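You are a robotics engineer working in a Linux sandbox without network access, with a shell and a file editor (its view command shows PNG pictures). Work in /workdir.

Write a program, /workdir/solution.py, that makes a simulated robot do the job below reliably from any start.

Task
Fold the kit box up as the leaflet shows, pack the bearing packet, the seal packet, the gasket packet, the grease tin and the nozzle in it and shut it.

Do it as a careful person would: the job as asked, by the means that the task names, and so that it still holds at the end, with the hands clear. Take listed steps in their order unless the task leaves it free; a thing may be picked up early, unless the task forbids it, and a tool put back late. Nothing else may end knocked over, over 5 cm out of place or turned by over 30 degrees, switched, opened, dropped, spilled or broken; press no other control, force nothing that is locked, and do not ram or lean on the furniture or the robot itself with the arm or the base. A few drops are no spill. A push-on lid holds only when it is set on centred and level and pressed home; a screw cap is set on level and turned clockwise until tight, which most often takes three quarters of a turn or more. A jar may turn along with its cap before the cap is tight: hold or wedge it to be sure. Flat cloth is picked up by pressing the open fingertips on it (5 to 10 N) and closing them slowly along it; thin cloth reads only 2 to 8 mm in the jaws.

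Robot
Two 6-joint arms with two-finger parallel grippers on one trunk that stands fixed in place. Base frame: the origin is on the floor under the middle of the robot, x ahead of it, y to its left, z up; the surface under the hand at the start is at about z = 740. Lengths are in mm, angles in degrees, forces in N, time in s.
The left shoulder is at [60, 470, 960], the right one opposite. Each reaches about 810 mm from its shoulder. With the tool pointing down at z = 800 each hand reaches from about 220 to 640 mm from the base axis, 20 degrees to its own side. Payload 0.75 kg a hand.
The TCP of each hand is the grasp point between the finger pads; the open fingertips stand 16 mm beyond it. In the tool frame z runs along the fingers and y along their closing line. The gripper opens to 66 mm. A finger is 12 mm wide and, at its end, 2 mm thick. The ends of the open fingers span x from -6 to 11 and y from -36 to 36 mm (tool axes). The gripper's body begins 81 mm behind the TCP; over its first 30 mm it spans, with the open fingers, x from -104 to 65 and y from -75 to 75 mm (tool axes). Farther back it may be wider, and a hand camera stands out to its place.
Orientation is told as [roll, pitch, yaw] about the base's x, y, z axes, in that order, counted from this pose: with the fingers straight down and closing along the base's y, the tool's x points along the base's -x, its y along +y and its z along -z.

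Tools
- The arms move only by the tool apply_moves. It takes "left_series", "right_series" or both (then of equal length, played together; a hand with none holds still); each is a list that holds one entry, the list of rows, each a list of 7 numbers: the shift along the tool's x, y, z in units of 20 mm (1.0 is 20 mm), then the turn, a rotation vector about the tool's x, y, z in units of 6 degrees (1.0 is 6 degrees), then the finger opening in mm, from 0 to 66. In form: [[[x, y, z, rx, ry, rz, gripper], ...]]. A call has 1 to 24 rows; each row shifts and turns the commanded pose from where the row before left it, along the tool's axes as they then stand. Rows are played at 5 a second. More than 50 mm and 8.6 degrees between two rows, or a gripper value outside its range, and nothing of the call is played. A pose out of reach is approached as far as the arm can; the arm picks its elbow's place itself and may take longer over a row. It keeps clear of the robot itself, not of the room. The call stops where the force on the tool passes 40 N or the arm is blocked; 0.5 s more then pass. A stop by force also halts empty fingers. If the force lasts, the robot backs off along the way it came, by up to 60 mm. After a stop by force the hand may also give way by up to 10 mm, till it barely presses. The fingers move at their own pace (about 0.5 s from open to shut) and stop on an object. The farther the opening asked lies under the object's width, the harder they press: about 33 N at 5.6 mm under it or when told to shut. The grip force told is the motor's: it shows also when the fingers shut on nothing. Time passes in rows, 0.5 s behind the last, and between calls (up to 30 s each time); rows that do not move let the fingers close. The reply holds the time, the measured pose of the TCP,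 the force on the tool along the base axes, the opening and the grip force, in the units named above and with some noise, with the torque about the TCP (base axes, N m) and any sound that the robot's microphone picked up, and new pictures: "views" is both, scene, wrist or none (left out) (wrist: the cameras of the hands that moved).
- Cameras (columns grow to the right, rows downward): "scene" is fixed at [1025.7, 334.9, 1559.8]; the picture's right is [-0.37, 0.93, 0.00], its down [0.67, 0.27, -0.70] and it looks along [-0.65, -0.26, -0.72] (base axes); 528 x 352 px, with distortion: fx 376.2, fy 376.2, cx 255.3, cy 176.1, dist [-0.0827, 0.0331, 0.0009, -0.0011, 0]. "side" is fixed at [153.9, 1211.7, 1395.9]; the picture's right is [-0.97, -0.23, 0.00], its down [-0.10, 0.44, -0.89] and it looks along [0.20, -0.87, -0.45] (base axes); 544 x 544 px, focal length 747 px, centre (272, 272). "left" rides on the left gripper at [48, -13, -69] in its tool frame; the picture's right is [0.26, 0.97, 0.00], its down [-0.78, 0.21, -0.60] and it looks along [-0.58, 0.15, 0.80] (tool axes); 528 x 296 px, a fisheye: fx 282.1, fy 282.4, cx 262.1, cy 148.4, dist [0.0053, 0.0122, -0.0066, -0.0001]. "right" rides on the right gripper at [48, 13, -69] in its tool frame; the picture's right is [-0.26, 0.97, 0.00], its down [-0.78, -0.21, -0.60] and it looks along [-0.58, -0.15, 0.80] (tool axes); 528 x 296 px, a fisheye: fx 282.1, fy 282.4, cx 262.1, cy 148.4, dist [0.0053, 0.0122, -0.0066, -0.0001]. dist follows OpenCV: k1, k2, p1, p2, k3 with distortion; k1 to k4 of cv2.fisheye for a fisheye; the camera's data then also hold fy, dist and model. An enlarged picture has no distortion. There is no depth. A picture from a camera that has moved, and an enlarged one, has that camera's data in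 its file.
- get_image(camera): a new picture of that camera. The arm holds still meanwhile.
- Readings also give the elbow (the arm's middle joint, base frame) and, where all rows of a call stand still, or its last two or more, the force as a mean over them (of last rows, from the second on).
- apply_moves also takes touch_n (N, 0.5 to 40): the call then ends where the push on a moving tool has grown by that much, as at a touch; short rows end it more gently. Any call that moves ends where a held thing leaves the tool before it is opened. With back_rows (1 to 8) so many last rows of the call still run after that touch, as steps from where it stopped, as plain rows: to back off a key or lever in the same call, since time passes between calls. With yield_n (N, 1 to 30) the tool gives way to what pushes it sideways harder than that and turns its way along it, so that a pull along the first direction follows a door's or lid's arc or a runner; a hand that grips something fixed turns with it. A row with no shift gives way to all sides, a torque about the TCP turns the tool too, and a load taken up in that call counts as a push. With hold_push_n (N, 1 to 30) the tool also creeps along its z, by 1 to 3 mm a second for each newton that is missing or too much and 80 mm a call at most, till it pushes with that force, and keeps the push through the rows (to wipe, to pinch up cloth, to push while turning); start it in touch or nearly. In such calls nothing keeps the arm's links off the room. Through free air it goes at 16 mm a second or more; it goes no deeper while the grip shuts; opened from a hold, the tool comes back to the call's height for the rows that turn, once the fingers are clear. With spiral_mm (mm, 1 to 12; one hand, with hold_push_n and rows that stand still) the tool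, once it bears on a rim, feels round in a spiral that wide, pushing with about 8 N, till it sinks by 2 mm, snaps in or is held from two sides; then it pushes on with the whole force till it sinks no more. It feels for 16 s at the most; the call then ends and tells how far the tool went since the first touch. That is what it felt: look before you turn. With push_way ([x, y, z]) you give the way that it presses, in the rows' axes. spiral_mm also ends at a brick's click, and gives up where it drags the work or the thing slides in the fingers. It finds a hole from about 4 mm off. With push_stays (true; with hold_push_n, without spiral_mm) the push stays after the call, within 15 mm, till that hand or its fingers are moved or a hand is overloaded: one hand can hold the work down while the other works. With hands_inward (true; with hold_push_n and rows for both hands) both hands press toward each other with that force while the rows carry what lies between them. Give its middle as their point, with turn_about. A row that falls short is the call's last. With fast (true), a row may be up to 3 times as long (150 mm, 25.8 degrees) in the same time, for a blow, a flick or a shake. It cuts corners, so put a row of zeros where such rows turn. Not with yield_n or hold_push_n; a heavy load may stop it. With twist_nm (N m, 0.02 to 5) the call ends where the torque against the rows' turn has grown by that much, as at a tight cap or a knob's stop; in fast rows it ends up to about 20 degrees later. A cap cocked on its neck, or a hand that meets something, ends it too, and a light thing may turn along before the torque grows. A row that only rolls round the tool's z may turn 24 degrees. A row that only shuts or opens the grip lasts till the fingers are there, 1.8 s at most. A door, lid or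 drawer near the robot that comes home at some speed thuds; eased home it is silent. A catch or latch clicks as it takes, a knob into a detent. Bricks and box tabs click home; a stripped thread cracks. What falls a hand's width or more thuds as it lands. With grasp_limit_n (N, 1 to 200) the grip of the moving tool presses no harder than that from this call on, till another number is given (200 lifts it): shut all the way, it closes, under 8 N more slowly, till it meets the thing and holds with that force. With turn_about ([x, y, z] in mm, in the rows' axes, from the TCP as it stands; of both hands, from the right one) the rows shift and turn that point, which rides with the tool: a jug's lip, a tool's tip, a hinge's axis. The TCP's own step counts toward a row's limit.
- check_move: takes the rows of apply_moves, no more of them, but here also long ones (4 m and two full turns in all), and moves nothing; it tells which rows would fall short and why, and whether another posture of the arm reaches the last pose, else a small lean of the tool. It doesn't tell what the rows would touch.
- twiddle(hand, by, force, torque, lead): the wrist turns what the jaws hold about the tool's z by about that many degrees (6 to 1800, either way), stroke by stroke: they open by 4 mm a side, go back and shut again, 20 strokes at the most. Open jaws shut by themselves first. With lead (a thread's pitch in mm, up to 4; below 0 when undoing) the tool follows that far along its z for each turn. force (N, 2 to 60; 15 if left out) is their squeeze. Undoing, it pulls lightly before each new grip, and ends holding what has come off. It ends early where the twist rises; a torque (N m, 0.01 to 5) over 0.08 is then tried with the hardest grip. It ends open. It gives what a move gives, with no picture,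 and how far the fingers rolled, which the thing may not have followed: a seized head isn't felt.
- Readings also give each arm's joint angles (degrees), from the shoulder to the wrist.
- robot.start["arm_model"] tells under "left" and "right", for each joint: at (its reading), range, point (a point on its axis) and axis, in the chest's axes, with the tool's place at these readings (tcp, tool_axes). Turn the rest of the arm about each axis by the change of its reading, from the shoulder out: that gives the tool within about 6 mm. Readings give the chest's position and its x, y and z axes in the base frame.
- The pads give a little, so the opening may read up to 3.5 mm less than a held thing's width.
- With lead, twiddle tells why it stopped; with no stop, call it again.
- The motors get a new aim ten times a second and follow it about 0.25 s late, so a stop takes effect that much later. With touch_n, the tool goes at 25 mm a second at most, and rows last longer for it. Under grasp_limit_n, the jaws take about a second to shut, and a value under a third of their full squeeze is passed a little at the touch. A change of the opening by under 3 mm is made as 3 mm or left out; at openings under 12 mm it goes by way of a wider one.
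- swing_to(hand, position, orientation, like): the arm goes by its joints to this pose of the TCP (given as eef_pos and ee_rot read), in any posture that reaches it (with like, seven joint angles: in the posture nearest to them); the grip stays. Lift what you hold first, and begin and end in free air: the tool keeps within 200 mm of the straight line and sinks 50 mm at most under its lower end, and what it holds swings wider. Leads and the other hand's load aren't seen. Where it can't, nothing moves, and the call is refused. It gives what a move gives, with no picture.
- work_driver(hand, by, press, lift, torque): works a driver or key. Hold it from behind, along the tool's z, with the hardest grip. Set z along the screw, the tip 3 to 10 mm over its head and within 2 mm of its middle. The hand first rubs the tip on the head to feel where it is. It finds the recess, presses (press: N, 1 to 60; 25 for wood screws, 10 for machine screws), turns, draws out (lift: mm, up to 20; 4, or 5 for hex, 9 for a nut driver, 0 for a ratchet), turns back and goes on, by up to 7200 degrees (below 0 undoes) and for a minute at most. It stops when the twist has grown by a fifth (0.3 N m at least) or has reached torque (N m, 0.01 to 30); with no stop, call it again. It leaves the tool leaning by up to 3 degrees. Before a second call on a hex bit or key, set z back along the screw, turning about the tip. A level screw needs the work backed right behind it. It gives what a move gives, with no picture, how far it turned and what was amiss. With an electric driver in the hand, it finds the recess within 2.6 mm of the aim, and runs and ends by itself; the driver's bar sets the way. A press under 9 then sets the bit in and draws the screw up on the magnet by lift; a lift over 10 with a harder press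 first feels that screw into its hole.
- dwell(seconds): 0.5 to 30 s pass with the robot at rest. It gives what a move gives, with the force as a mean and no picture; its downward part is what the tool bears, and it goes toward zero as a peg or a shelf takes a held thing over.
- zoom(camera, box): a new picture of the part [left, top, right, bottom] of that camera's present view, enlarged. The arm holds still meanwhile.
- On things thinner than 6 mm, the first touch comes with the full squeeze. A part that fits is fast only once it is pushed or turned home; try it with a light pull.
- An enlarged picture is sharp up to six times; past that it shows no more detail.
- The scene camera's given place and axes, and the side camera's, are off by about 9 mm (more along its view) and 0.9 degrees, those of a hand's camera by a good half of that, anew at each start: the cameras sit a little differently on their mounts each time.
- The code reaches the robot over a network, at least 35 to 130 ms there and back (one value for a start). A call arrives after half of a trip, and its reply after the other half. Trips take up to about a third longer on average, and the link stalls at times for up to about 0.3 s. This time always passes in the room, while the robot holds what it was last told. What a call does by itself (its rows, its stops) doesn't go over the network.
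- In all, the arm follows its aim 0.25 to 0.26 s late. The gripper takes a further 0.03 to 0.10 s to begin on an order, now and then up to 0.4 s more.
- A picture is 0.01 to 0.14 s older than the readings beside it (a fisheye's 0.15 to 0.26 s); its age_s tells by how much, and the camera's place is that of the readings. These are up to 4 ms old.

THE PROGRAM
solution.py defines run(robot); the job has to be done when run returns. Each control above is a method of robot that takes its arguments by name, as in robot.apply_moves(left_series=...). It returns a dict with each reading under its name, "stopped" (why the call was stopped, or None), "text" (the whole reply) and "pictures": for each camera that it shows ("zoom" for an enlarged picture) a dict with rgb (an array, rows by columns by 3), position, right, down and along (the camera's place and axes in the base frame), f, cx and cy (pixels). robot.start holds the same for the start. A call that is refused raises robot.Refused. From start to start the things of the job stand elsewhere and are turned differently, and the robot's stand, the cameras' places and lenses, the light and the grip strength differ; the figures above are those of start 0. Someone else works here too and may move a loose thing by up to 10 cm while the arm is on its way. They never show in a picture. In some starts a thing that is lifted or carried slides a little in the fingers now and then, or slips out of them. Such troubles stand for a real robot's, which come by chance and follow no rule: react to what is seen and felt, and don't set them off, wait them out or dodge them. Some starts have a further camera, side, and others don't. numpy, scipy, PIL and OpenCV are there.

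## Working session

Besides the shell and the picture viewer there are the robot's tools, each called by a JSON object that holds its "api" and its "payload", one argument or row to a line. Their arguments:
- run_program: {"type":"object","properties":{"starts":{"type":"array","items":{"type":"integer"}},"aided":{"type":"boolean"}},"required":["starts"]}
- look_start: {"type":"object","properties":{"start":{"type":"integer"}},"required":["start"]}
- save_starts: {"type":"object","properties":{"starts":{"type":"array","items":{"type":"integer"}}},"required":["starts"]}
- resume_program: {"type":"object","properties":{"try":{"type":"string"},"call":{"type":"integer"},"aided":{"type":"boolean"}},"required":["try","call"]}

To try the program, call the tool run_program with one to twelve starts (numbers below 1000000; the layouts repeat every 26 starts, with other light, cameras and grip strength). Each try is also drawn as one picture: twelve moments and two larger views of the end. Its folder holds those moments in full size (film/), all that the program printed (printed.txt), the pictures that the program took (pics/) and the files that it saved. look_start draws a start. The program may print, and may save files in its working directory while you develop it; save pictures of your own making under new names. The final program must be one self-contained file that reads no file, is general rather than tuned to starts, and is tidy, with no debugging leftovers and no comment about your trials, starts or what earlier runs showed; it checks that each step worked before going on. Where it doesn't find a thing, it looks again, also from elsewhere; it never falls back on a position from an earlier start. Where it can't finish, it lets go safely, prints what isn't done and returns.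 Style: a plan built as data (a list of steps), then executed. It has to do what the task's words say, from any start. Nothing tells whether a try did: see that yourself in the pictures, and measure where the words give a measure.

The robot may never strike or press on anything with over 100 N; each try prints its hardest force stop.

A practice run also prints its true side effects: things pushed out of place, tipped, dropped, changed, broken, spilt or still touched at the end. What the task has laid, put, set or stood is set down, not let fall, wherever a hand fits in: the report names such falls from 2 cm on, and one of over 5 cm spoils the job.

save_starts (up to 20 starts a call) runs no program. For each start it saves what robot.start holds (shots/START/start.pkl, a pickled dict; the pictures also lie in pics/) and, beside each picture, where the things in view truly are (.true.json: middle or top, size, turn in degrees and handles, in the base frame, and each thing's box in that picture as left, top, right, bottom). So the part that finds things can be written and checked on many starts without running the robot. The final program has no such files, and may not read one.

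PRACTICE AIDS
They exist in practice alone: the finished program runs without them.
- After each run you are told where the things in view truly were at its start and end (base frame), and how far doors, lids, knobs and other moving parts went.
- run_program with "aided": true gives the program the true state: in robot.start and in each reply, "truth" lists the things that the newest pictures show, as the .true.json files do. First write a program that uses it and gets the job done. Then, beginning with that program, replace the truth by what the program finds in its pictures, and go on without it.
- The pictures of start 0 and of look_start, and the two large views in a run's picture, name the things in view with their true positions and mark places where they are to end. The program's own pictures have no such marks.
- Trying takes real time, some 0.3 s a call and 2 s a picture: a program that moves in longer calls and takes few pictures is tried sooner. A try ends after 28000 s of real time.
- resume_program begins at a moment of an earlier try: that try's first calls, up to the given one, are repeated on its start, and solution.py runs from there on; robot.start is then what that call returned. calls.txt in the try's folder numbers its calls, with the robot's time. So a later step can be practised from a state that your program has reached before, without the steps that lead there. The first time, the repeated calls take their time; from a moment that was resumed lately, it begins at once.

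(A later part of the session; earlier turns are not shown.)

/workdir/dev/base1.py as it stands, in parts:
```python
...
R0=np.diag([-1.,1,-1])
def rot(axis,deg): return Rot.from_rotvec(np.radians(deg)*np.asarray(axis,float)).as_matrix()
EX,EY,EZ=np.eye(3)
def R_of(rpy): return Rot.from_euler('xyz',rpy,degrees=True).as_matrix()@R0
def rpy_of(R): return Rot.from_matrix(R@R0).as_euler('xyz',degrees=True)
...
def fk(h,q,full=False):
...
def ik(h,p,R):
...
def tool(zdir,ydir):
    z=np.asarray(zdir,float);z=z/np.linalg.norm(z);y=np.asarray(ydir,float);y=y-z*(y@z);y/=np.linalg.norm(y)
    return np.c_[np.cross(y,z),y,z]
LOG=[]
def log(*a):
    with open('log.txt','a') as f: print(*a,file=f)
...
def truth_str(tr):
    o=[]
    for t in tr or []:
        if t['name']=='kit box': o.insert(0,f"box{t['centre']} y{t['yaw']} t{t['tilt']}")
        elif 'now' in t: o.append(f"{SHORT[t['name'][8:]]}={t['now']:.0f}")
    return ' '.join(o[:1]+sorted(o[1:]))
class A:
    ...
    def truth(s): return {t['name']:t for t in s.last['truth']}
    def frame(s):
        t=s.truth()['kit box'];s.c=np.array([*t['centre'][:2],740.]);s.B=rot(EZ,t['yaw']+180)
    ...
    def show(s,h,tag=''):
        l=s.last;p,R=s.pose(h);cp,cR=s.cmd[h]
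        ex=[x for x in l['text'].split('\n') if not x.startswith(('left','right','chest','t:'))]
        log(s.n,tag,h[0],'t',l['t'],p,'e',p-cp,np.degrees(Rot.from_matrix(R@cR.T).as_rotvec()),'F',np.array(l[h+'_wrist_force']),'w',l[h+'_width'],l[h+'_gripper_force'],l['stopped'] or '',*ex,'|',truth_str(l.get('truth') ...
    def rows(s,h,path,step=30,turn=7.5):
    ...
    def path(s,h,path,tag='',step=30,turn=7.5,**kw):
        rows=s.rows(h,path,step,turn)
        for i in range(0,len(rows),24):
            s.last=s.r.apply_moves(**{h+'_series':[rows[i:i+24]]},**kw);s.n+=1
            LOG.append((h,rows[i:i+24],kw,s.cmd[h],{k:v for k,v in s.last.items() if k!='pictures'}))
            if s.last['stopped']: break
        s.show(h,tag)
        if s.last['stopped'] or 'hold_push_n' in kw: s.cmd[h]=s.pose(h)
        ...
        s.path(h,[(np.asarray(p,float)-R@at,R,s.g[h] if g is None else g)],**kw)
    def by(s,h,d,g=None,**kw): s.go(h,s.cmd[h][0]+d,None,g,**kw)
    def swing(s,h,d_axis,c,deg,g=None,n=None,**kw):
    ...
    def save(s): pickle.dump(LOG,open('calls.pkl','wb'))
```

```bash
cd /workdir; tail -18 runs/007_start3/log.txt | cut -c1-330; cat > tmp/t.py <<'E'
exec(open('dev/base1.py').read())
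np.set_printoptions(precision=2)
L=pickle.load(open('runs/007_start3/calls.pkl','rb'))
for h in ('left','right'):
  for k,(hh,rows,kw,cmd,r) in enumerate([l for l in L if l[0]==h][:32]):
    if k%2 and k<22: continue
    p=np.array(r[h+'_eef_pos']);R=R_of(r[h+'_ee_rot']);q=np.delete(r[h+'_joint angles'],2)
    qc,_=ik(h,*cmd);J=fk(h,q,True);tau=J.T@np.r_[r[h+'_wrist_force'],r[h+'_ft_torque']]
    print(h[0],np.round(p-cmd[0],1),np.round(np.degrees(Rot.from_matrix(R@cmd[1].T).as_rotvec()),1),'dq',np.round(q-qc,1),'tau',tau)
E
python3 tmp/t.py
```

```text
330 [0. 1. 0.] left hand would fall short: row 16 (row 16: joint 2 at its end (1 is at the shoulder); short by 12.0 mm and 0.0 degrees; no clear posture reaches the last pose from here)
330 [1. 0. 0.] left hand would fall short: row 16 (row 16: joint 2 at its end (1 is at the shoulder); short by 12.0 mm and 0.0 degrees; no clear posture reaches the last pose from here)
330 [-1.  0.  0.] left hand would fall short: row 16 (row 16: joint 2 at its end (1 is at the shoulder); short by 12.0 mm and 0.0 degrees; no clear posture reaches the last pose from here)
300 [0. 1. 0.] left hand would fall short: row 16 (row 16: joint 2 at its end (1 is at the shoulder); short by 7.0 mm and 0.0 degrees; no clear posture reaches the last pose from here)
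300 [1. 0. 0.] left hand would fall short: row 16 (row 16: joint 2 at its end (1 is at the shoulder); short by 7.0 mm and 0.0 degrees; no clear posture reaches the last pose from here)
300 [-1.  0.  0.] left hand would fall short: row 16 (row 16: joint 2 at its end (1 is at the shoulder); short by 7.0 mm and 0.0 degrees; no clear posture reaches the last pose from here)
280 [0. 1. 0.] left hand would fall short: row 16 (row 16: joint 2 at its end (1 is at the shoulder); short by 6.0 mm and 0.0 degrees; no clear posture reaches the last pose from here)
280 [1. 0. 0.] left hand would fall short: row 16 (row 16: joint 2 at its end (1 is at the shoulder); short by 6.0 mm and 0.0 degrees; no clear posture reaches the last pose from here)
280 [-1.  0.  0.] left hand would fall short: row 16 (row 16: joint 2 at its end (1 is at the shoulder); short by 6.0 mm and 0.0 degrees; no clear posture reaches the last pose from here)
260 [0. 1. 0.] left hand would fall short: row 16 (row 16: joint 2 at its end (1 is at the shoulder); short by 5.0 mm and 0.0 degrees; no clear posture reaches the last pose from here)
260 [1. 0. 0.] left hand would fall short: row 1, 2, 3, 4, 5, 6, 7, 8, 9, 10, 11, 12, 13, 16 (row 1: joint 6 at its end (1 is at the shoulder); short by 9.0 mm and 3.0 degrees; no clear posture reaches the last pose from here)
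260 [-1.  0.  0.] left hand would fall short: row 16 (row 16: joint 2 at its end (1 is at the shoulder); short by 5.0 mm and 0.0 degrees; no clear posture reaches the last pose from here)
240 [0. 1. 0.] left hand would fall short: row 16 (row 16: joint 2 at its end (1 is at the shoulder); short by 6.0 mm and 0.0 degrees; no clear posture reaches the last pose from here)
240 [1. 0. 0.] left hand would fall short: row 1, 2, 3, 4, 5, 6, 7, 8, 9, 10, 11, 12, 13, 14, 15, 16 (row 1: joint 6 at its end (1 is at the shoulder); short by 25.0 mm and 8.0 degrees; no clear posture reaches the last pose from here)
240 [-1.  0.  0.] left hand would fall short: row 16 (row 16: joint 2 at its end (1 is at the shoulder); short by 6.0 mm and 0.0 degrees; no clear posture reaches the last pose from here)
220 [0. 1. 0.] left hand would fall short: row 16 (row 16: joint 2 at its end (1 is at the shoulder); short by 7.0 mm and 0.0 degrees; no clear posture reaches the last pose from here)
220 [1. 0. 0.] left hand would fall short: row 1, 2, 3, 4, 5, 6, 7, 8, 9, 10, 11, 12, 13, 14, 15, 16 (row 1: joint 6 at its end (1 is at the shoulder); short by 41.0 mm and 14.0 degrees; no clear posture reaches the last pose from here)
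220 [-1.  0.  0.] left hand would fall short: row 16 (row 16: joint 2 at its end (1 is at the shoulder); short by 7.0 mm and 0.0 degrees; no clear posture reaches the last pose from here)
l [ 1.4 -3.   3.7] [ 0.1  1.2 -0. ] dq [ 0.4  1.  -1.7  0.2  1.9  0.2] tau [ 0.1   0.01 -1.24  0.22 -0.76  0.09]
l [ 0.5  3.1 -7.6] [ 1.8  1.  -0.4] dq [-0.2  1.4 -1.  -0.3  1.7 -0.4] tau [-0.35  0.04 -1.74 -0.12 -1.03 -0.09]
l [ -1.5   4.6 -11.6] [ 1.4  1.4 -0.4] dq [-0.3  1.6 -0.7 -0.3  1.3 -0.1] tau [-0.82  0.04 -2.    0.14 -1.51 -0.02]
l [ 0.2  6.  -5.3] [1.2 1.1 0.6] dq [-0.4  0.4  0.  -0.4  1.   0.7] tau [ 0.48  0.94  2.34 -0.31  1.78  0.04]
l [-2.6  6.  -2. ] [ 0.9  1.  -0.5] dq [-0.3 -0.1  0.6  0.5  0.7 -1.2] tau [-0.38  0.47  1.95 -0.03  1.19 -0.05]
l [-3.7  5.4  0.1] [ 1.5  0.7 -0.9] dq [ 0.2 -0.1  0.2 -0.4  1.5 -0.6] tau [ 0.36  1.09  2.18  0.02  1.24 -0.05]
l [-2.2  3.9 -9.5] [ 1.8  1.3 -0.3] dq [-0.1  1.5 -0.9 -0.4  1.6  0.2] tau [-0.41  0.57 -1.7  -0.02 -1.33 -0.01]
l [ 10.7 -80.7  -5. ] [ 8.8 19.5 44.9] dq [ -0.2  39.8 -76.   17.6  60.1  31.8] tau [ 0.04  0.2   0.82 -0.03  1.17 -0.04]
l [132.  -74.2 -18. ] [ 18.2  39.6 120.9] dq [  -9.3   27.   -44.9   14.6    1.9 -238.7] tau [ 0.28  0.46  0.66 -0.06  0.69  0.02]
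l [186.  -24.2 -74. ] [   3.1  -52.8 -155.4] dq [ -26.    38.2  -52.4   48.3   12.1 -211.5] tau [-0.24 -1.01 -0.62  0.1  -0.1  -0.08]
l [ 104.9 -101.4  -84.8] [-16.4  30.7  -0. ] dq [-10.2  48.8 -72.7  38.4  40.6 -14.6] tau [1.11 1.   2.04 0.01 2.26 0.1 ]
l [122.4 -39.1 -69.9] [ -9.9 -16.1 -58.4] dq [-12.   26.3 -34.   18.2  -5.1 -77.5] tau [-0.49 -1.08 -0.65 -0.05 -0.19 -0.03]
l [122.5 -39.2 -70. ] [ -9.9 -16.1 -58.4] dq [-12.   26.3 -34.   18.2  -5.2 -77.5] tau [-0.15 -1.14 -0.89  0.02 -0.47 -0.04]
l [125.1 -45.7 -70.8] [ -9.9 -16.2 -58.6] dq [-11.9  28.  -37.1  18.3  -3.8 -77.9] tau [-0.17 -0.89 -0.76  0.05 -0.49  0.06]
l [125.7 -45.1 -72.9] [ -9.9 -16.  -58.6] dq [-12.   28.  -36.7  18.5  -4.  -78.2] tau [ 0.38 -1.45 -1.63  0.25 -1.3   0.07]
l [125.7 -45.  -73.1] [ -9.9 -16.  -58.6] dq [-12.   28.  -36.7  18.5  -4.  -78.2] tau [-0.21 -1.41 -1.49  0.06 -1.12  0.03]
l [123.1 -45.4 -69.6] [ -9.9 -16.  -58.8] dq [-11.8  27.9 -37.3  18.4  -3.3 -77.8] tau [ 0.23  1.07  2.01 -0.02  2.14  0.01]
l [121.3 -46.2 -69.9] [ -9.9 -16.  -59. ] dq [-11.5  28.4 -38.3  18.2  -2.9 -77.4] tau [ 0.68  1.51  2.03  0.03  1.97 -0.04]
l [121.4 -46.2 -69.8] [ -9.9 -16.  -59. ] dq [-11.5  28.5 -38.3  18.2  -2.8 -77.4] tau [ 0.13  0.88  1.6  -0.09  1.78 -0.05]
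l [123.2 -32.9 -86.5] [ -9.4 -14.9 -58.3] dq [-12.6  24.9 -28.2  18.8  -8.4 -79.1] tau [-0.85 -0.58 -2.27 -0.06 -2.44  0.05]
l [122.5 -32.9 -86.1] [ -9.4 -14.9 -58.3] dq [-12.5  24.7 -27.9  18.8  -8.4 -79.1] tau [-0.05  0.37 -0.69  0.   -1.05  0.02]
r [2.2 0.1 3.3] [-0.1  1.   0.2] dq [-0.3  0.9 -1.5  0.2  1.7 -0.7] tau [-0.07  0.25 -0.99 -0.01 -0.75  0.03]
r [ 13.6 -20.3  -3. ] [-1.5  1.2 -3.3] dq [-2.4  0.4 -0.1 -0.2  1.4  1. ] tau [-2.98  2.27  3.54 -0.7   2.41  0.53]
r [-2.6 -3.  -6.3] [-1.2  1.3  1.2] dq [-0.   1.1 -0.6 -0.2  1.4 -0.9] tau [-0.08  0.13 -1.56 -0.05 -1.12 -0.14]
r [-3.4 -5.1 -1.1] [-0.9  0.9  1. ] dq [-0.1 -0.2  0.7 -0.   0.6 -1.1] tau [-0.48  1.13  2.28 -0.3   1.52 -0.08]
r [-4.7 -5.5 -1.6] [-1.   1.1  0.6] dq [-0.  -0.5  1.1  0.8  0.4 -1.1] tau [-0.12  0.81  2.02  0.27  1.27 -0.06]
r [-4.9 -4.6 -1. ] [-0.9  0.9  0.2] dq [ 0.  -0.3  0.6 -0.1  1.  -0. ] tau [0.33 0.25 1.89 0.   1.13 0.05]
r [-4.4  0.2  1.7] [-0.7  0.8  0.9] dq [ 0.2 -0.3 -0.   0.9  1.  -1.6] tau [-0.02 -0.48 -0.38 -0.09 -0.05 -0.05]
r [172.5 -38.   12.6] [-29.7  -6.1  77.9] dq [ -8.7  28.8 -53.9 -20.3  32.5 -85.8] tau [-0.45  0.74  1.13  0.08  0.97  0.06]
r [ 77.4 -39.2   7.4] [  22.5   13.3 -132.5] dq [ -0.3  35.3 -71.8 -25.9  65.6 140.1] tau [-0.32  0.18 -0.34 -0.09 -0.8  -0.07]
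r [ 80.5 -75.9  86.2] [-20.5  -4.  -18.3] dq [ -5.2  -4.4 -17.  -34.5  22.4  38.1] tau [ 0.15  0.25 -1.41  0.13 -1.07  0.08]
r [ 82.6 -88.9  85.4] [-20.   -3.7 -18.8] dq [ -9.5  -0.2 -15.5  -2.9  34.   -6. ] tau [ 0.72  0.01 -1.83 -0.15 -1.38  0.05]
r [  68.6 -103.4  107.6] [-19.9  -4.2 -18.3] dq [ -8.3  -1.4 -18.7 -16.1  26.1  16.7] tau [0.06 0.56 2.09 0.04 1.6  0.11]
r [  69.1 -103.3  107.1] [-19.8  -4.1 -18.3] dq [ -8.4  -1.2 -18.9 -16.1  26.2  16.7] tau [0.14 1.44 2.56 0.05 1.56 0.14]
r [  70.  -102.6  107.3] [-19.7  -4.2 -18.3] dq [ -8.3  -1.2 -19.1 -16.1  26.1  16.8] tau [ 0.07 -0.78 -1.19  0.07 -0.64  0.09]
r [  69.6 -104.2  108.2] [-19.7  -4.2 -18.3] dq [ -8.5  -1.5 -18.6 -16.1  26.   16.6] tau [ 0.4  -0.34  0.26  0.15  0.48  0.08]
r [  69.6 -104.3  108.2] [-19.7  -4.2 -18.3] dq [ -8.5  -1.5 -18.6 -16.1  26.   16.6] tau [-0.01  0.22  0.55 -0.02  0.41  0.06]
r [  71.  -107.3  106.5] [-19.7  -4.1 -18.3] dq [ -8.9  -1.5 -18.4 -16.1  26.   16.2] tau [0.08 0.53 2.15 0.   1.7  0.03]
r [  71.  -104.7  107.6] [-19.6  -4.2 -18.4] dq [ -8.7  -1.5 -18.6 -16.1  26.   16.6] tau [-0.49 -0.75 -1.1  -0.22 -0.58  0.02]
r [  70.9 -104.8  107.3] [-19.7  -4.1 -18.3] dq [ -8.7  -1.5 -18.5 -16.1  25.9  16.6] tau [-0.4  -0.34 -1.   -0.21 -0.7   0.05]
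r [  74.6 -106.7  105. ] [-19.7  -4.1 -18.3] dq [ -9.1  -1.  -18.9 -16.2  26.   16.2] tau [-0.04 -0.75 -1.26 -0.08 -0.75 -0.06]
r [  75.5 -105.9   98.6] [-20.1  -3.6 -18.1] dq [ -9.1  -0.4 -18.7 -16.1  26.   16.3] tau [-0.39 -0.21 -2.01 -0.21 -1.73 -0.09]
```

```bash
cd /workdir; cat > tmp/t.py <<'E'
exec(open('dev/base1.py').read())
np.set_printoptions(precision=2)
L=pickle.load(open('runs/006_start0/calls.pkl','rb'))
for k,(h,rows,kw,cmd,r) in enumerate(L):
    p=np.array(r[h+'_eef_pos']);R=R_of(r[h+'_ee_rot']);q=np.delete(r[h+'_joint angles'],2)
    qc,_=ik(h,*cmd);J=fk(h,q,True);tau=J.T@np.r_[r[h+'_wrist_force'],r[h+'_ft_torque']]
    print(h[0],q,'dq',np.round(q-qc,1),r[h+'_wrist_force'],r[h+'_ft_torque'])
print(L[10][4]['text'])
E
python3 tmp/t.py
```

```text
r [55.  43.7 72.4 -3.2 38.6  7.3] dq [ 0.3 -0.4 -0.8  0.   0.7  0.5] [-1.0, 2.3, 2.0] [-0.05, 0.05, -0.05]
r [55.  48.4 72.7 -3.2 33.4  7.3] dq [ 0.3 -0.4 -0.9  0.5  0.7 -0.1] [-0.4, 1.1, 1.3] [0.01, 0.08, -0.04]
r [55.  49.1 73.  -3.3 32.3  7.3] dq [ 0.3 -0.5 -0.6  0.5  0.3 -0.2] [0.7, 0.4, 2.1] [-0.05, 0.06, -0.08]
r [54.9 49.6 73.  -3.3 31.9  7.3] dq [ 0.2 -0.5 -0.5  0.5  0.4 -0.2] [0.9, -0.2, 1.3] [-0.05, 0.07, -0.06]
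r [54.9 50.1 73.  -3.4 31.5  7.3] dq [ 0.2 -0.4 -0.4  0.4  0.4 -0.3] [-1.4, -1.4, 2.0] [-0.08, 0.09, -0.03]
r [54.9 50.2 73.  -3.4 31.   7.3] dq [ 0.2 -0.8 -0.4  0.5  0.3 -0.3] [-3.8, -5.0, 7.7] [-0.1, 0.11, -0.03]
l [ 67.5  19.2 112.3 -27.8  45.   -0.6] dq [-0.  -0.3  0.3 -0.7  0.4  1. ] [-1.3, 3.8, 0.7] [-0.01, 0.04, 0.09]
l [ 67.5  26.9 112.5 -32.9  37.5   5.2] dq [-0.  -0.1 -0.7 -0.7  0.5  0.1] [0.1, -0.7, 2.6] [0.07, 0.01, -0.03]
l [ 67.6  28.2 112.7 -34.   36.2   6.5] dq [ 0.1 -0.2 -0.6 -0.8  0.4  0.2] [0.4, -0.2, 1.4] [0.03, 0.03, -0.01]
l [ 67.5  28.3 112.7 -34.1  36.1   6.5] dq [-0.  -0.7 -0.6 -0.4  0.8 -0.4] [0.2, -0.7, 2.3] [0.04, 0.0, -0.03]
l [ 67.5  28.3 112.7 -34.1  36.1   6.5] dq [-0.  -1.3 -0.6  0.   1.3 -1. ] [0.2, -1.2, 1.5] [0.07, 0.0, -0.03]
l [ 67.5  28.3 112.7 -34.1  36.1   6.5] dq [-0.  -1.7 -0.5  0.4  1.6 -1.4] [0.2, -1.1, 2.2] [0.07, -0.01, -0.01]
l [ 66.6  28.3 112.8 -33.9  36.1   5.8] dq [ 0.  -1.7  0.2  0.2  1.5 -0.6] [-1.5, 1.9, 1.2] [-0.05, -0.02, 0.01]
l [ 65.7  28.6 112.4 -33.8  36.1   4.8] dq [-0.  -1.7  0.3  0.1  1.5 -0.6] [-1.6, 3.7, 2.0] [0.0, -0.02, 0.01]
l [ 65.2  28.9 111.8 -33.6  36.1   3.9] dq [ 0.  -1.6  0.1  0.2  1.5 -0.8] [-2.9, 5.2, 1.4] [-0.05, -0.02, 0.01]
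l [ 64.6  29.1 111.5 -33.5  36.    3.4] dq [-0.  -1.5  0.2  0.1  1.5 -0.6] [-2.9, 4.2, 2.9] [-0.01, 0.02, 0.06]
l [ 64.6  29.1 111.5 -32.9  36.6   2.6] dq [-0.  -0.6  0.2  0.   1.3 -0.6] [-0.1, 0.2, -2.2] [-0.06, -0.03, 0.02]
l [ 64.6  28.8 111.4 -32.3  37.3   1.9] dq [-0.  -0.2  0.1  0.1  1.4 -0.6] [-0.1, 0.8, -3.8] [-0.07, -0.03, 0.01]
l [ 64.6  28.  111.3 -31.7  38.1   1.1] dq [-0.  -0.1 -0.   0.   1.4 -0.6] [-0.4, 0.5, -4.5] [-0.07, -0.02, 0.01]
l [ 64.6  27.1 111.3 -31.1  38.9   0.4] dq [-0.  -0.2  0.   0.   1.5 -0.5] [0.0, 0.8, -4.0] [-0.07, -0.06, -0.01]
l [ 64.2  26.3 111.1 -30.4  39.6  -1. ] dq [ 0.1 -0.3  0.3 -0.   1.4 -0.5] [-0.5, 0.4, -1.9] [-0.07, -0.01, 0.02]
l [ 63.2  26.1 109.9 -29.6  40.6  -3. ] dq [ 0.2 -0.1 -0.  -0.1  1.6 -0.4] [0.0, 0.4, -3.9] [-0.06, -0.01, 0.02]
l [ 68.1  23.  112.7 -29.8  41.9   1.8] dq [-0.1 -0.2 -0.6 -0.   1.5 -0.8] [3.1, -4.8, -3.2] [-0.06, 0.03, -0.07]
t: 12.8
left_eef_pos: [277.2, 116.9, 776.1]
left_ee_rot: [20.8, -0.2, -88.3]
left_wrist_force: [0.2, -1.2, 1.5]
left_ft_torque: [0.07, 0.0, -0.03]
left_width: 65.9
left_gripper_force: 0.1
left_joint angles: [67.5, 28.3, 0.0, 112.7, -34.1, 36.1, 6.5]
left_elbow: [134.0, 290.1, 1196.1]
left hand out of reach, approached as far as the arm can: row 1 (row 1: the arm would meet the robot's body; short by 4.0 mm and 0.0 degrees)
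right_eef_pos: [414.3, 22.9, 762.2]
right_ee_rot: [0.4, -26.0, 50.0]
right_wrist_force: [-4.1, -4.0, 7.7]
right_ft_torque: [-0.07, 0.08, -0.02]
right_width: 0.0
right_gripper_force: 25.9
right_joint angles: [54.9, 50.3, 0.0, 72.9, -3.4, 31.0, 7.3]
right_elbow: [214.9, -249.9, 1106.1]
left joints allow a turn about the tool's z of: [0.0, 0.0]
chest position: [-0.1, -0.0, 959.8]
chest axes: [[1.0, 0.0, 0.0001], [0.0, 1.0, 0.0], [-0.0001, 0.0, 1.0]]
```

```bash
cd /workdir; python3 - <<'E'
s=open('dev/base1.py').read()
s=s.replace("ex=[x for x in l['text'].split('\\n') if not x.startswith(('left','right','chest','t:'))]","ex=[x for x in l['text'].split('\\n') if not x.startswith(('left_','right_','chest','t:','left joints','right joints'))]")
s=s.replace("t['name'][8:]]}=","t['name'][8:]]}=")
s=s.replace("    def by(s,","""    def sync(s,h,p,R):
        s.last=s.r.swing_to(hand=h,position=[float(v) for v in p],orientation=[float(v) for v in rpy_of(R)]);s.n+=1
        s.cmd[h]=(np.array(p,float),R);LOG.append((h,None,{},s.cmd[h],{k:v for k,v in s.last.items() if k!='pictures'}));s.show(h,'sync')
    def jgo(s,h,p,R,g=None,at=(0,0,0),**kw):
        p=np.asarray(p,float)-R@at
        q0=ik(h,*s.cmd[h])[0];q1,d=ik(h,p,R)
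        if q1 is None: raise Exception(f'unreachable {p} {d}')
        n=int(np.ceil(max(np.abs(q1-q0)/[3,3,4,6,5,6])))+1
        s.path(h,[(*fk(h,q0+(q1-q0)*i/n),s.g[h] if g is None else g) for i in range(1,n+1)],step=45,turn=8.4,**kw)
    def by(s,""")
open('dev/base1.py','w').write(s)
E
cat dev/base1.py > solution.py; cat >> solution.py <<'E'
def run(robot):
    a=A(robot);a.frame();B=a.B;W=a.W
    rng=np.random.default_rng(int(a.c[0]))
    data=[]
    a.sync('right',[300,-400,950],R0);a.sync('left',[300,400,950],R0)
    if a.c[0]>420:
      for x in (300,280,260,240,220,200):
        for R in (R0,tool([0,0,-1],[1,0,0]),tool([0,0,-1],[-1,0,0]),tool([0,0,-1],[0,-1,0])):
            p0,Ra=a.cmd['left']
            r1=[*(Ra.T@(np.array([x,150,900])-p0)/20),*(np.degrees(Rot.from_matrix(Ra.T@R).as_rotvec())/6),66]
            r=robot.check_move(left_series=[[[float(v) for v in r1]]+[[0,0,.5,0,0,0,66]]*15])
            log(x,R[:,1],r['text'])
    for h,sg in (('left',-1),('right',1)):
        n=0
        while n<24:
            p=np.array([rng.uniform(340,500),rng.uniform(-130,130)-sg*50,rng.uniform(815,880)])
            R=rot(EZ,sg*50)@rot(EY,rng.uniform(-40,10))@rot(EX,rng.uniform(-25,25))@rot(EZ,rng.uniform(-130,130))@R0
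            q,d=ik(h,p,R)
            if d>585 or q[4]>115 or q[4]<20 or abs(q[5])>150: continue
            cam=p+R@[48,13*sg,-69];al=R@[-.58,-.15*sg,.8]
            if al[2]>-.5: continue
            hit=cam+al*(740-cam[2])/al[2];hb=B.T@(hit-a.c)
            if abs(hb[0])>110 or not -260<hb[1]<150: continue
            n+=1
            a.jgo(h,p,R,g=[66,66,0,30][n%4])
            pic=a.pic(h)
            data.append((h,a.cmd[h],{k:v for k,v in a.last.items() if k!='pictures'},pic))
        for k in range(30):
            a.by(h,rng.normal(size=3)*[3,3,2] if k%3 else np.zeros(3))
        a.jgo(h,[300,-sg*400,950],R0)
    pickle.dump((data,a.c,a.B,a.truth()),open('data.pkl','wb'))
    a.save()
E
```

```text
(no output)
```

{"api": "run_program", "payload": {
  "starts": [3,6],
  "aided": true
}}

```text
start 3: the program ran to its end; ended at 276 s after 193 calls; force stops 0; side effects: none; picture: runs/008_start3/film.png
truly, at the start (base frame, mm): kit box middle [424.0, 19.0, 741.0], turned -178.0 degrees; bearing packet middle [369.0, 285.0, 754.0], turned 129.0 degrees; kit box inside top [424.0, 18.0, 743.0], turned -178.0 degrees; seal packet middle [592.0, 396.0, 753.0], turned -67.0 degrees; gasket packet middle [522.0, 373.0, 749.0], turned -116.0 degrees; grease tin middle [415.0, -393.0, 751.0], turned -133.0 degrees; nozzle middle [500.0, -419.0, 755.0], turned 162.0 degrees; kit box inner wall middle [419.0, 178.0, 741.0], turned to 0.0 degrees (shut 90.0, open 0.0); kit box wall top middle [420.0, 151.0, 741.0], turned to -0.0 degrees (shut 90.0, open 0.0); kit box front wall middle [421.0, 125.0, 741.0], turned to -0.0 degrees (shut 90.0, open 0.0); kit box right front ear middle [311.0, 124.0, 741.0], turned to -0.0 degrees (shut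 90.0, open 0.0); kit box left front ear middle [531.0, 130.0, 741.0], turned to -0.0 degrees (shut 90.0, open 0.0); kit box right back ear middle [317.0, -88.0, 741.0], turned to 0.0 degrees (shut 90.0, open 0.0); kit box right lid wing middle [330.0, -192.0, 741.0], turned to 0.0 degrees (shut 90.0, open 0.0); kit box right side middle [314.0, 16.0, 741.0], turned to 0.0 degrees (shut 90.0, open 0.0); kit box back wall middle [427.0, -86.0, 741.0], turned to -0.0 degrees (shut 90.0, open 0.0)
truly, at the end (base frame, mm): kit box middle [424.0, 19.0, 741.0], turned -178.0 degrees; bearing packet middle [369.0, 285.0, 754.0], turned 129.0 degrees; kit box inside top [424.0, 18.0, 743.0], turned -178.0 degrees; seal packet middle [592.0, 396.0, 753.0], turned -67.0 degrees; gasket packet middle [522.0, 373.0, 749.0], turned -116.0 degrees; grease tin middle [415.0, -393.0, 751.0], turned -133.0 degrees; nozzle middle [500.0, -419.0, 755.0], turned 162.0 degrees; kit box lid flap middle [432.0, -281.0, 741.0], turned to 0.0 degrees (shut 90.0, open 0.0); kit box right lid wing middle [330.0, -192.0, 741.0], turned to 0.0 degrees (shut 90.0, open 0.0); kit box lid middle [430.0, -186.0, 741.0], turned to 0.0 degrees (shut 90.0, open 0.0); kit box inner wall middle [419.0, 178.0, 741.0], turned to 0.0 degrees (shut 90.0, open 0.0); kit box right front ear middle [311.0, 124.0, 741.0], turned to -0.0 degrees (shut 90.0, open 0.0); kit box wall top middle [420.0, 151.0, 741.0], turned to -0.0 degrees (shut 90.0, open 0.0); kit box front wall middle [421.0, 125.0, 741.0], turned to -0.0 degrees (shut 90.0, open 0.0); kit box right back ear middle [317.0, -88.0, 741.0], turned to 0.0 degrees (shut 90.0, open 0.0); kit box left lid wing middle [530.0, -186.0, 741.0], turned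 to 0.0 degrees (shut 90.0, open 0.0)
truly, parts that move: kit box inner wall turns from 90 (shut) to 0 (open) degrees: 0 at the start, 0 to 0 on the way, 0 at the end; kit box wall top turns from 90 (shut) to 0 (open) degrees: -0 at the start, -0 to -0 on the way, -0 at the end; kit box front wall turns from 90 (shut) to 0 (open) degrees: -0 at the start, -0 to -0 on the way, -0 at the end; kit box right front ear turns from 90 (shut) to 0 (open) degrees: -0 at the start, -0 to -0 on the way, -0 at the end; kit box left front ear turns from 90 (shut) to 0 (open) degrees: -0 at the start, -0 to -0 on the way, -0 at the end; kit box right back ear turns from 90 (shut) to 0 (open) degrees: 0 at the start, 0 to 0 on the way, 0 at the end; kit box right lid wing turns from 90 (shut) to 0 (open) degrees: 0 at the start, 0 to 0 on the way, 0 at the end; kit box right side turns from 90 (shut) to 0 (open) degrees: 0 at the start, 0 to 0 on the way, 0 at the end

start 6: the program ran to its end; ended at 288 s after 175 calls; force stops 0; side effects: none; picture: runs/008_start6/film.png
truly, at the start (base frame, mm): kit box middle [417.0, 29.0, 741.0], turned -178.0 degrees; bearing packet middle [303.0, 379.0, 754.0], turned 88.0 degrees; kit box inside top [417.0, 27.0, 743.0], turned -178.0 degrees; seal packet middle [483.0, 292.0, 753.0], turned -178.0 degrees; gasket packet middle [298.0, 456.0, 749.0], turned -98.0 degrees; grease tin middle [280.0, -314.0, 751.0], turned 73.0 degrees; nozzle middle [444.0, -349.0, 755.0], turned 8.0 degrees; kit box inner wall middle [412.0, 187.0, 741.0], turned to 0.0 degrees (shut 90.0, open 0.0); kit box wall top middle [413.0, 161.0, 741.0], turned to -0.0 degrees (shut 90.0, open 0.0); kit box front wall middle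 [414.0, 134.0, 741.0], turned to -0.0 degrees (shut 90.0, open 0.0); kit box right front ear middle [304.0, 133.0, 741.0], turned to -0.0 degrees (shut 90.0, open 0.0); kit box right back ear middle [310.0, -79.0, 741.0], turned to 0.0 degrees (shut 90.0, open 0.0); kit box left front ear middle [524.0, 139.0, 741.0], turned to -0.0 degrees (shut 90.0, open 0.0); kit box right side middle [307.0, 25.0, 741.0], turned to 0.0 degrees (shut 90.0, open 0.0); kit box right lid wing middle [323.0, -183.0, 741.0], turned to 0.0 degrees (shut 90.0, open 0.0); kit box back wall middle [420.0, -77.0, 741.0], turned to -0.0 degrees (shut 90.0, open 0.0)
truly, at the end (base frame, mm): kit box middle [417.0, 29.0, 741.0], turned -178.0 degrees; bearing packet middle [303.0, 379.0, 754.0], turned 88.0 degrees; kit box inside top [417.0, 27.0, 743.0], turned -178.0 degrees; seal packet middle [483.0, 292.0, 753.0], turned -178.0 degrees; gasket packet middle [298.0, 456.0, 749.0], turned -98.0 degrees; grease tin middle [280.0, -314.0, 751.0], turned 73.0 degrees; nozzle middle [444.0, -349.0, 755.0], turned 8.0 degrees; kit box lid flap middle [425.0, -272.0, 741.0], turned to 0.0 degrees (shut 90.0, open 0.0); kit box right lid wing middle [323.0, -183.0, 741.0], turned to 0.0 degrees (shut 90.0, open 0.0); kit box inner wall middle [412.0, 187.0, 741.0], turned to 0.0 degrees (shut 90.0, open 0.0); kit box lid middle [423.0, -177.0, 741.0], turned to 0.0 degrees (shut 90.0, open 0.0); kit box wall top middle [413.0, 161.0, 741.0], turned to -0.0 degrees (shut 90.0, open 0.0); kit box right front ear middle [304.0, 133.0, 741.0], turned to -0.0 degrees (shut 90.0, open 0.0); kit box front wall middle [414.0, 134.0, 741.0], turned to -0.0 degrees (shut 90.0, open 0.0); kit box left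 lid wing middle [523.0, -177.0, 741.0], turned to 0.0 degrees (shut 90.0, open 0.0); kit box right back ear middle [310.0, -79.0, 741.0], turned to 0.0 degrees (shut 90.0, open 0.0)
truly, parts that move: kit box inner wall turns from 90 (shut) to 0 (open) degrees: 0 at the start, 0 to 0 on the way, 0 at the end; kit box wall top turns from 90 (shut) to 0 (open) degrees: -0 at the start, -0 to -0 on the way, -0 at the end; kit box front wall turns from 90 (shut) to 0 (open) degrees: -0 at the start, -0 to -0 on the way, -0 at the end; kit box right front ear turns from 90 (shut) to 0 (open) degrees: -0 at the start, -0 to -0 on the way, -0 at the end; kit box right back ear turns from 90 (shut) to 0 (open) degrees: 0 at the start, 0 to 0 on the way, 0 at the end; kit box left front ear turns from 90 (shut) to 0 (open) degrees: -0 at the start, -0 to -0 on the way, -0 at the end; kit box right side turns from 90 (shut) to 0 (open) degrees: 0 at the start, 0 to 0 on the way, 0 at the end; kit box right lid wing turns from 90 (shut) to 0 (open) degrees: 0 at the start, 0 to 0 on the way, 0 at the end
```

```bash
cd /workdir; grep -E "^[23][0-9]0 \[" runs/008_start3/log.txt | sed -E 's/left hand would fall short: row ([0-9]+)[0-9, ]*/\1/' | cut -c1-110; grep -c "reach" runs/008_start*/log.txt; cat > tmp/t.py <<'E'
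exec(open('dev/base1.py').read())
np.set_printoptions(precision=2)
import matplotlib; 
E
python3 tmp/t.py; pip list 2>/dev/null | head -40;  cat > tmp/t.py <<'E'
exec(open('dev/base1.py').read())
np.set_printoptions(precision=2)
for run in ('3','6'):
  L=pickle.load(open(f'runs/008_start{run}/calls.pkl','rb'))
  for h in ('left','right'):
    D=[];prev=None
    for k,(hh,rows,kw,cmd,r) in enumerate([l for l in L if l[0]==h]):
        p=np.array(r[h+'_eef_pos']);R=R_of(r[h+'_ee_rot']);q=np.delete(r[h+'_joint angles'],2)
        qc,_=ik(h,*cmd)
        if rows is not None and len(rows)==24: continue
        if prev is not None: D.append(np.r_[q-qc,qc-prev,p-cmd[0],qc])
        prev=qc
    D=np.array(D)
    big=D[:24]
    print(run,h,'pos err mean',big[:,12:15].mean(0),'sd',big[:,12:15].std(0))
    for j in range(6):
        s=np.sign(big[:,6+j]);A_=np.c_[np.ones(24),s];c,*_=np.linalg.lstsq(A_,big[:,j],rcond=None)
        print('  j',j+1,'bias,fric',c,'res',(big[:,j]-A_@c).std().round(2), 'small moves range',D[25:54,j].min().round(2),D[25:54,j].max().round(2))
E
python3 tmp/t.py
```

```text
300 [0. 1. 0.] every row is in reach
300 [1. 0. 0.] every row is in reach
300 [-1.  0.  0.] every row is in reach
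300 [ 0. -1.  0.] every row is in reach
280 [0. 1. 0.] every row is in reach
280 [1. 0. 0.] every row is in reach
280 [-1.  0.  0.] every row is in reach
280 [ 0. -1.  0.] every row is in reach
260 [0. 1. 0.] every row is in reach
260 [1. 0. 0.] every row is in reach
260 [-1.  0.  0.] every row is in reach
260 [ 0. -1.  0.] every row is in reach
240 [0. 1. 0.] 16(row 16: the arm would meet the robot's body; short by 5.0 mm and 0.0 degrees; no clear postu
240 [1. 0. 0.] 15(row 15: the arm would meet the robot's body; short by 4.0 mm and 0.0 degrees; no clear postu
240 [-1.  0.  0.] 15(row 15: the arm would meet the robot's body; short by 4.0 mm and 0.0 degrees; no clear po
240 [ 0. -1.  0.] every row is in reach
220 [0. 1. 0.] 15(row 15: the arm would meet the robot's body; short by 7.0 mm and 0.0 degrees; no clear postu
220 [1. 0. 0.] 8(row 8: the arm would meet the robot's body; short by 5.0 mm and 0.0 degrees; no clear posture
220 [-1.  0.  0.] 8(row 8: the arm would meet the robot's body; short by 4.0 mm and 0.0 degrees; no clear post
220 [ 0. -1.  0.] every row is in reach
200 [0. 1. 0.] 12(row 12: the arm would meet the robot's body; short by 5.0 mm and 0.0 degrees; no clear postu
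200 [1. 0. 0.] 7(row 7: the arm would meet the robot's body; short by 13.0 mm and 0.0 degrees; no clear postur
200 [-1.  0.  0.] 7(row 7: the arm would meet the robot's body; short by 13.0 mm and 0.0 degrees; no clear pos
200 [ 0. -1.  0.] 12(row 12: the arm would meet the robot's body; short by 7.0 mm and 0.0 degrees; no clear po
runs/008_start3/log.txt:24
runs/008_start6/log.txt:0
3 left pos err mean [ -3.71   3.97 -13.73] sd [2.4  1.61 4.26]
  j 1 bias,fric [ 0.02 -0.22] res 0.13 small moves range -0.36 0.34
  j 2 bias,fric [ 1.4 -0.6] res 0.44 small moves range 0.77 2.53
  j 3 bias,fric [ 0.33 -0.52] res 0.32 small moves range -0.6 1.06
  j 4 bias,fric [ 0.05 -0.22] res 0.29 small moves range 0.08 0.24
  j 5 bias,fric [ 0.1  -0.18] res 0.2 small moves range -0.26 0.37
  j 6 bias,fric [-0.15 -0.43] res 0.24 small moves range -0.53 0.13
3 right pos err mean [ -3.25  -5.05 -14.28] sd [2.22 2.21 4.31]
  j 1 bias,fric [-0.02 -0.28] res 0.11 small moves range -0.4 0.39
  j 2 bias,fric [ 1.26 -0.73] res 0.21 small moves range 0.68 2.46
  j 3 bias,fric [ 0.53 -0.55] res 0.25 small moves range -0.2 1.03
  j 4 bias,fric [-0.07 -0.19] res 0.28 small moves range -0.42 0.19
  j 5 bias,fric [-0.08 -0.17] res 0.22 small moves range -0.09 0.32
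  j 6 bias,fric [-0.05 -0.47] res 0.26 small moves range -0.28 0.8
6 left pos err mean [ -2.86   4.8  -15.21] sd [1.96 2.11 5.51]
  j 1 bias,fric [-0.09 -0.27] res 0.11 small moves range -0.34 0.3
  j 2 bias,fric [ 1.31 -0.67] res 0.3 small moves range 0.66 2.2
  j 3 bias,fric [ 0.41 -0.37] res 0.39 small moves range -0.78 0.41
  j 4 bias,fric [ 0.01 -0.24] res 0.22 small moves range 0.03 0.21
  j 5 bias,fric [ 0.02 -0.11] res 0.28 small moves range 0.06 0.64
  j 6 bias,fric [-0.2  -0.51] res 0.2 small moves range -0.5 0.07
6 right pos err mean [ -3.81  -4.21 -14.31] sd [2.32 1.93 3.77]
  j 1 bias,fric [ 0.04 -0.26] res 0.1 small moves range -0.42 0.4
  j 2 bias,fric [ 1.28 -0.69] res 0.25 small moves range 0.76 1.96
  j 3 bias,fric [ 0.45 -0.68] res 0.32 small moves range -0.45 0.74
  j 4 bias,fric [-0.01 -0.34] res 0.25 small moves range -0.3 0.56
  j 5 bias,fric [ 0.05 -0.16] res 0.26 small moves range -0.12 0.57
  j 6 bias,fric [-0.03 -0.4 ] res 0.29 small moves range -0.81 0.08Traceback (most recent call last):
  File "/workdir/tmp/t.py", line 3, in <module>
    import matplotlib;
    ^^^^^^^^^^^^^^^^^
ModuleNotFoundError: No module named 'matplotlib'
```

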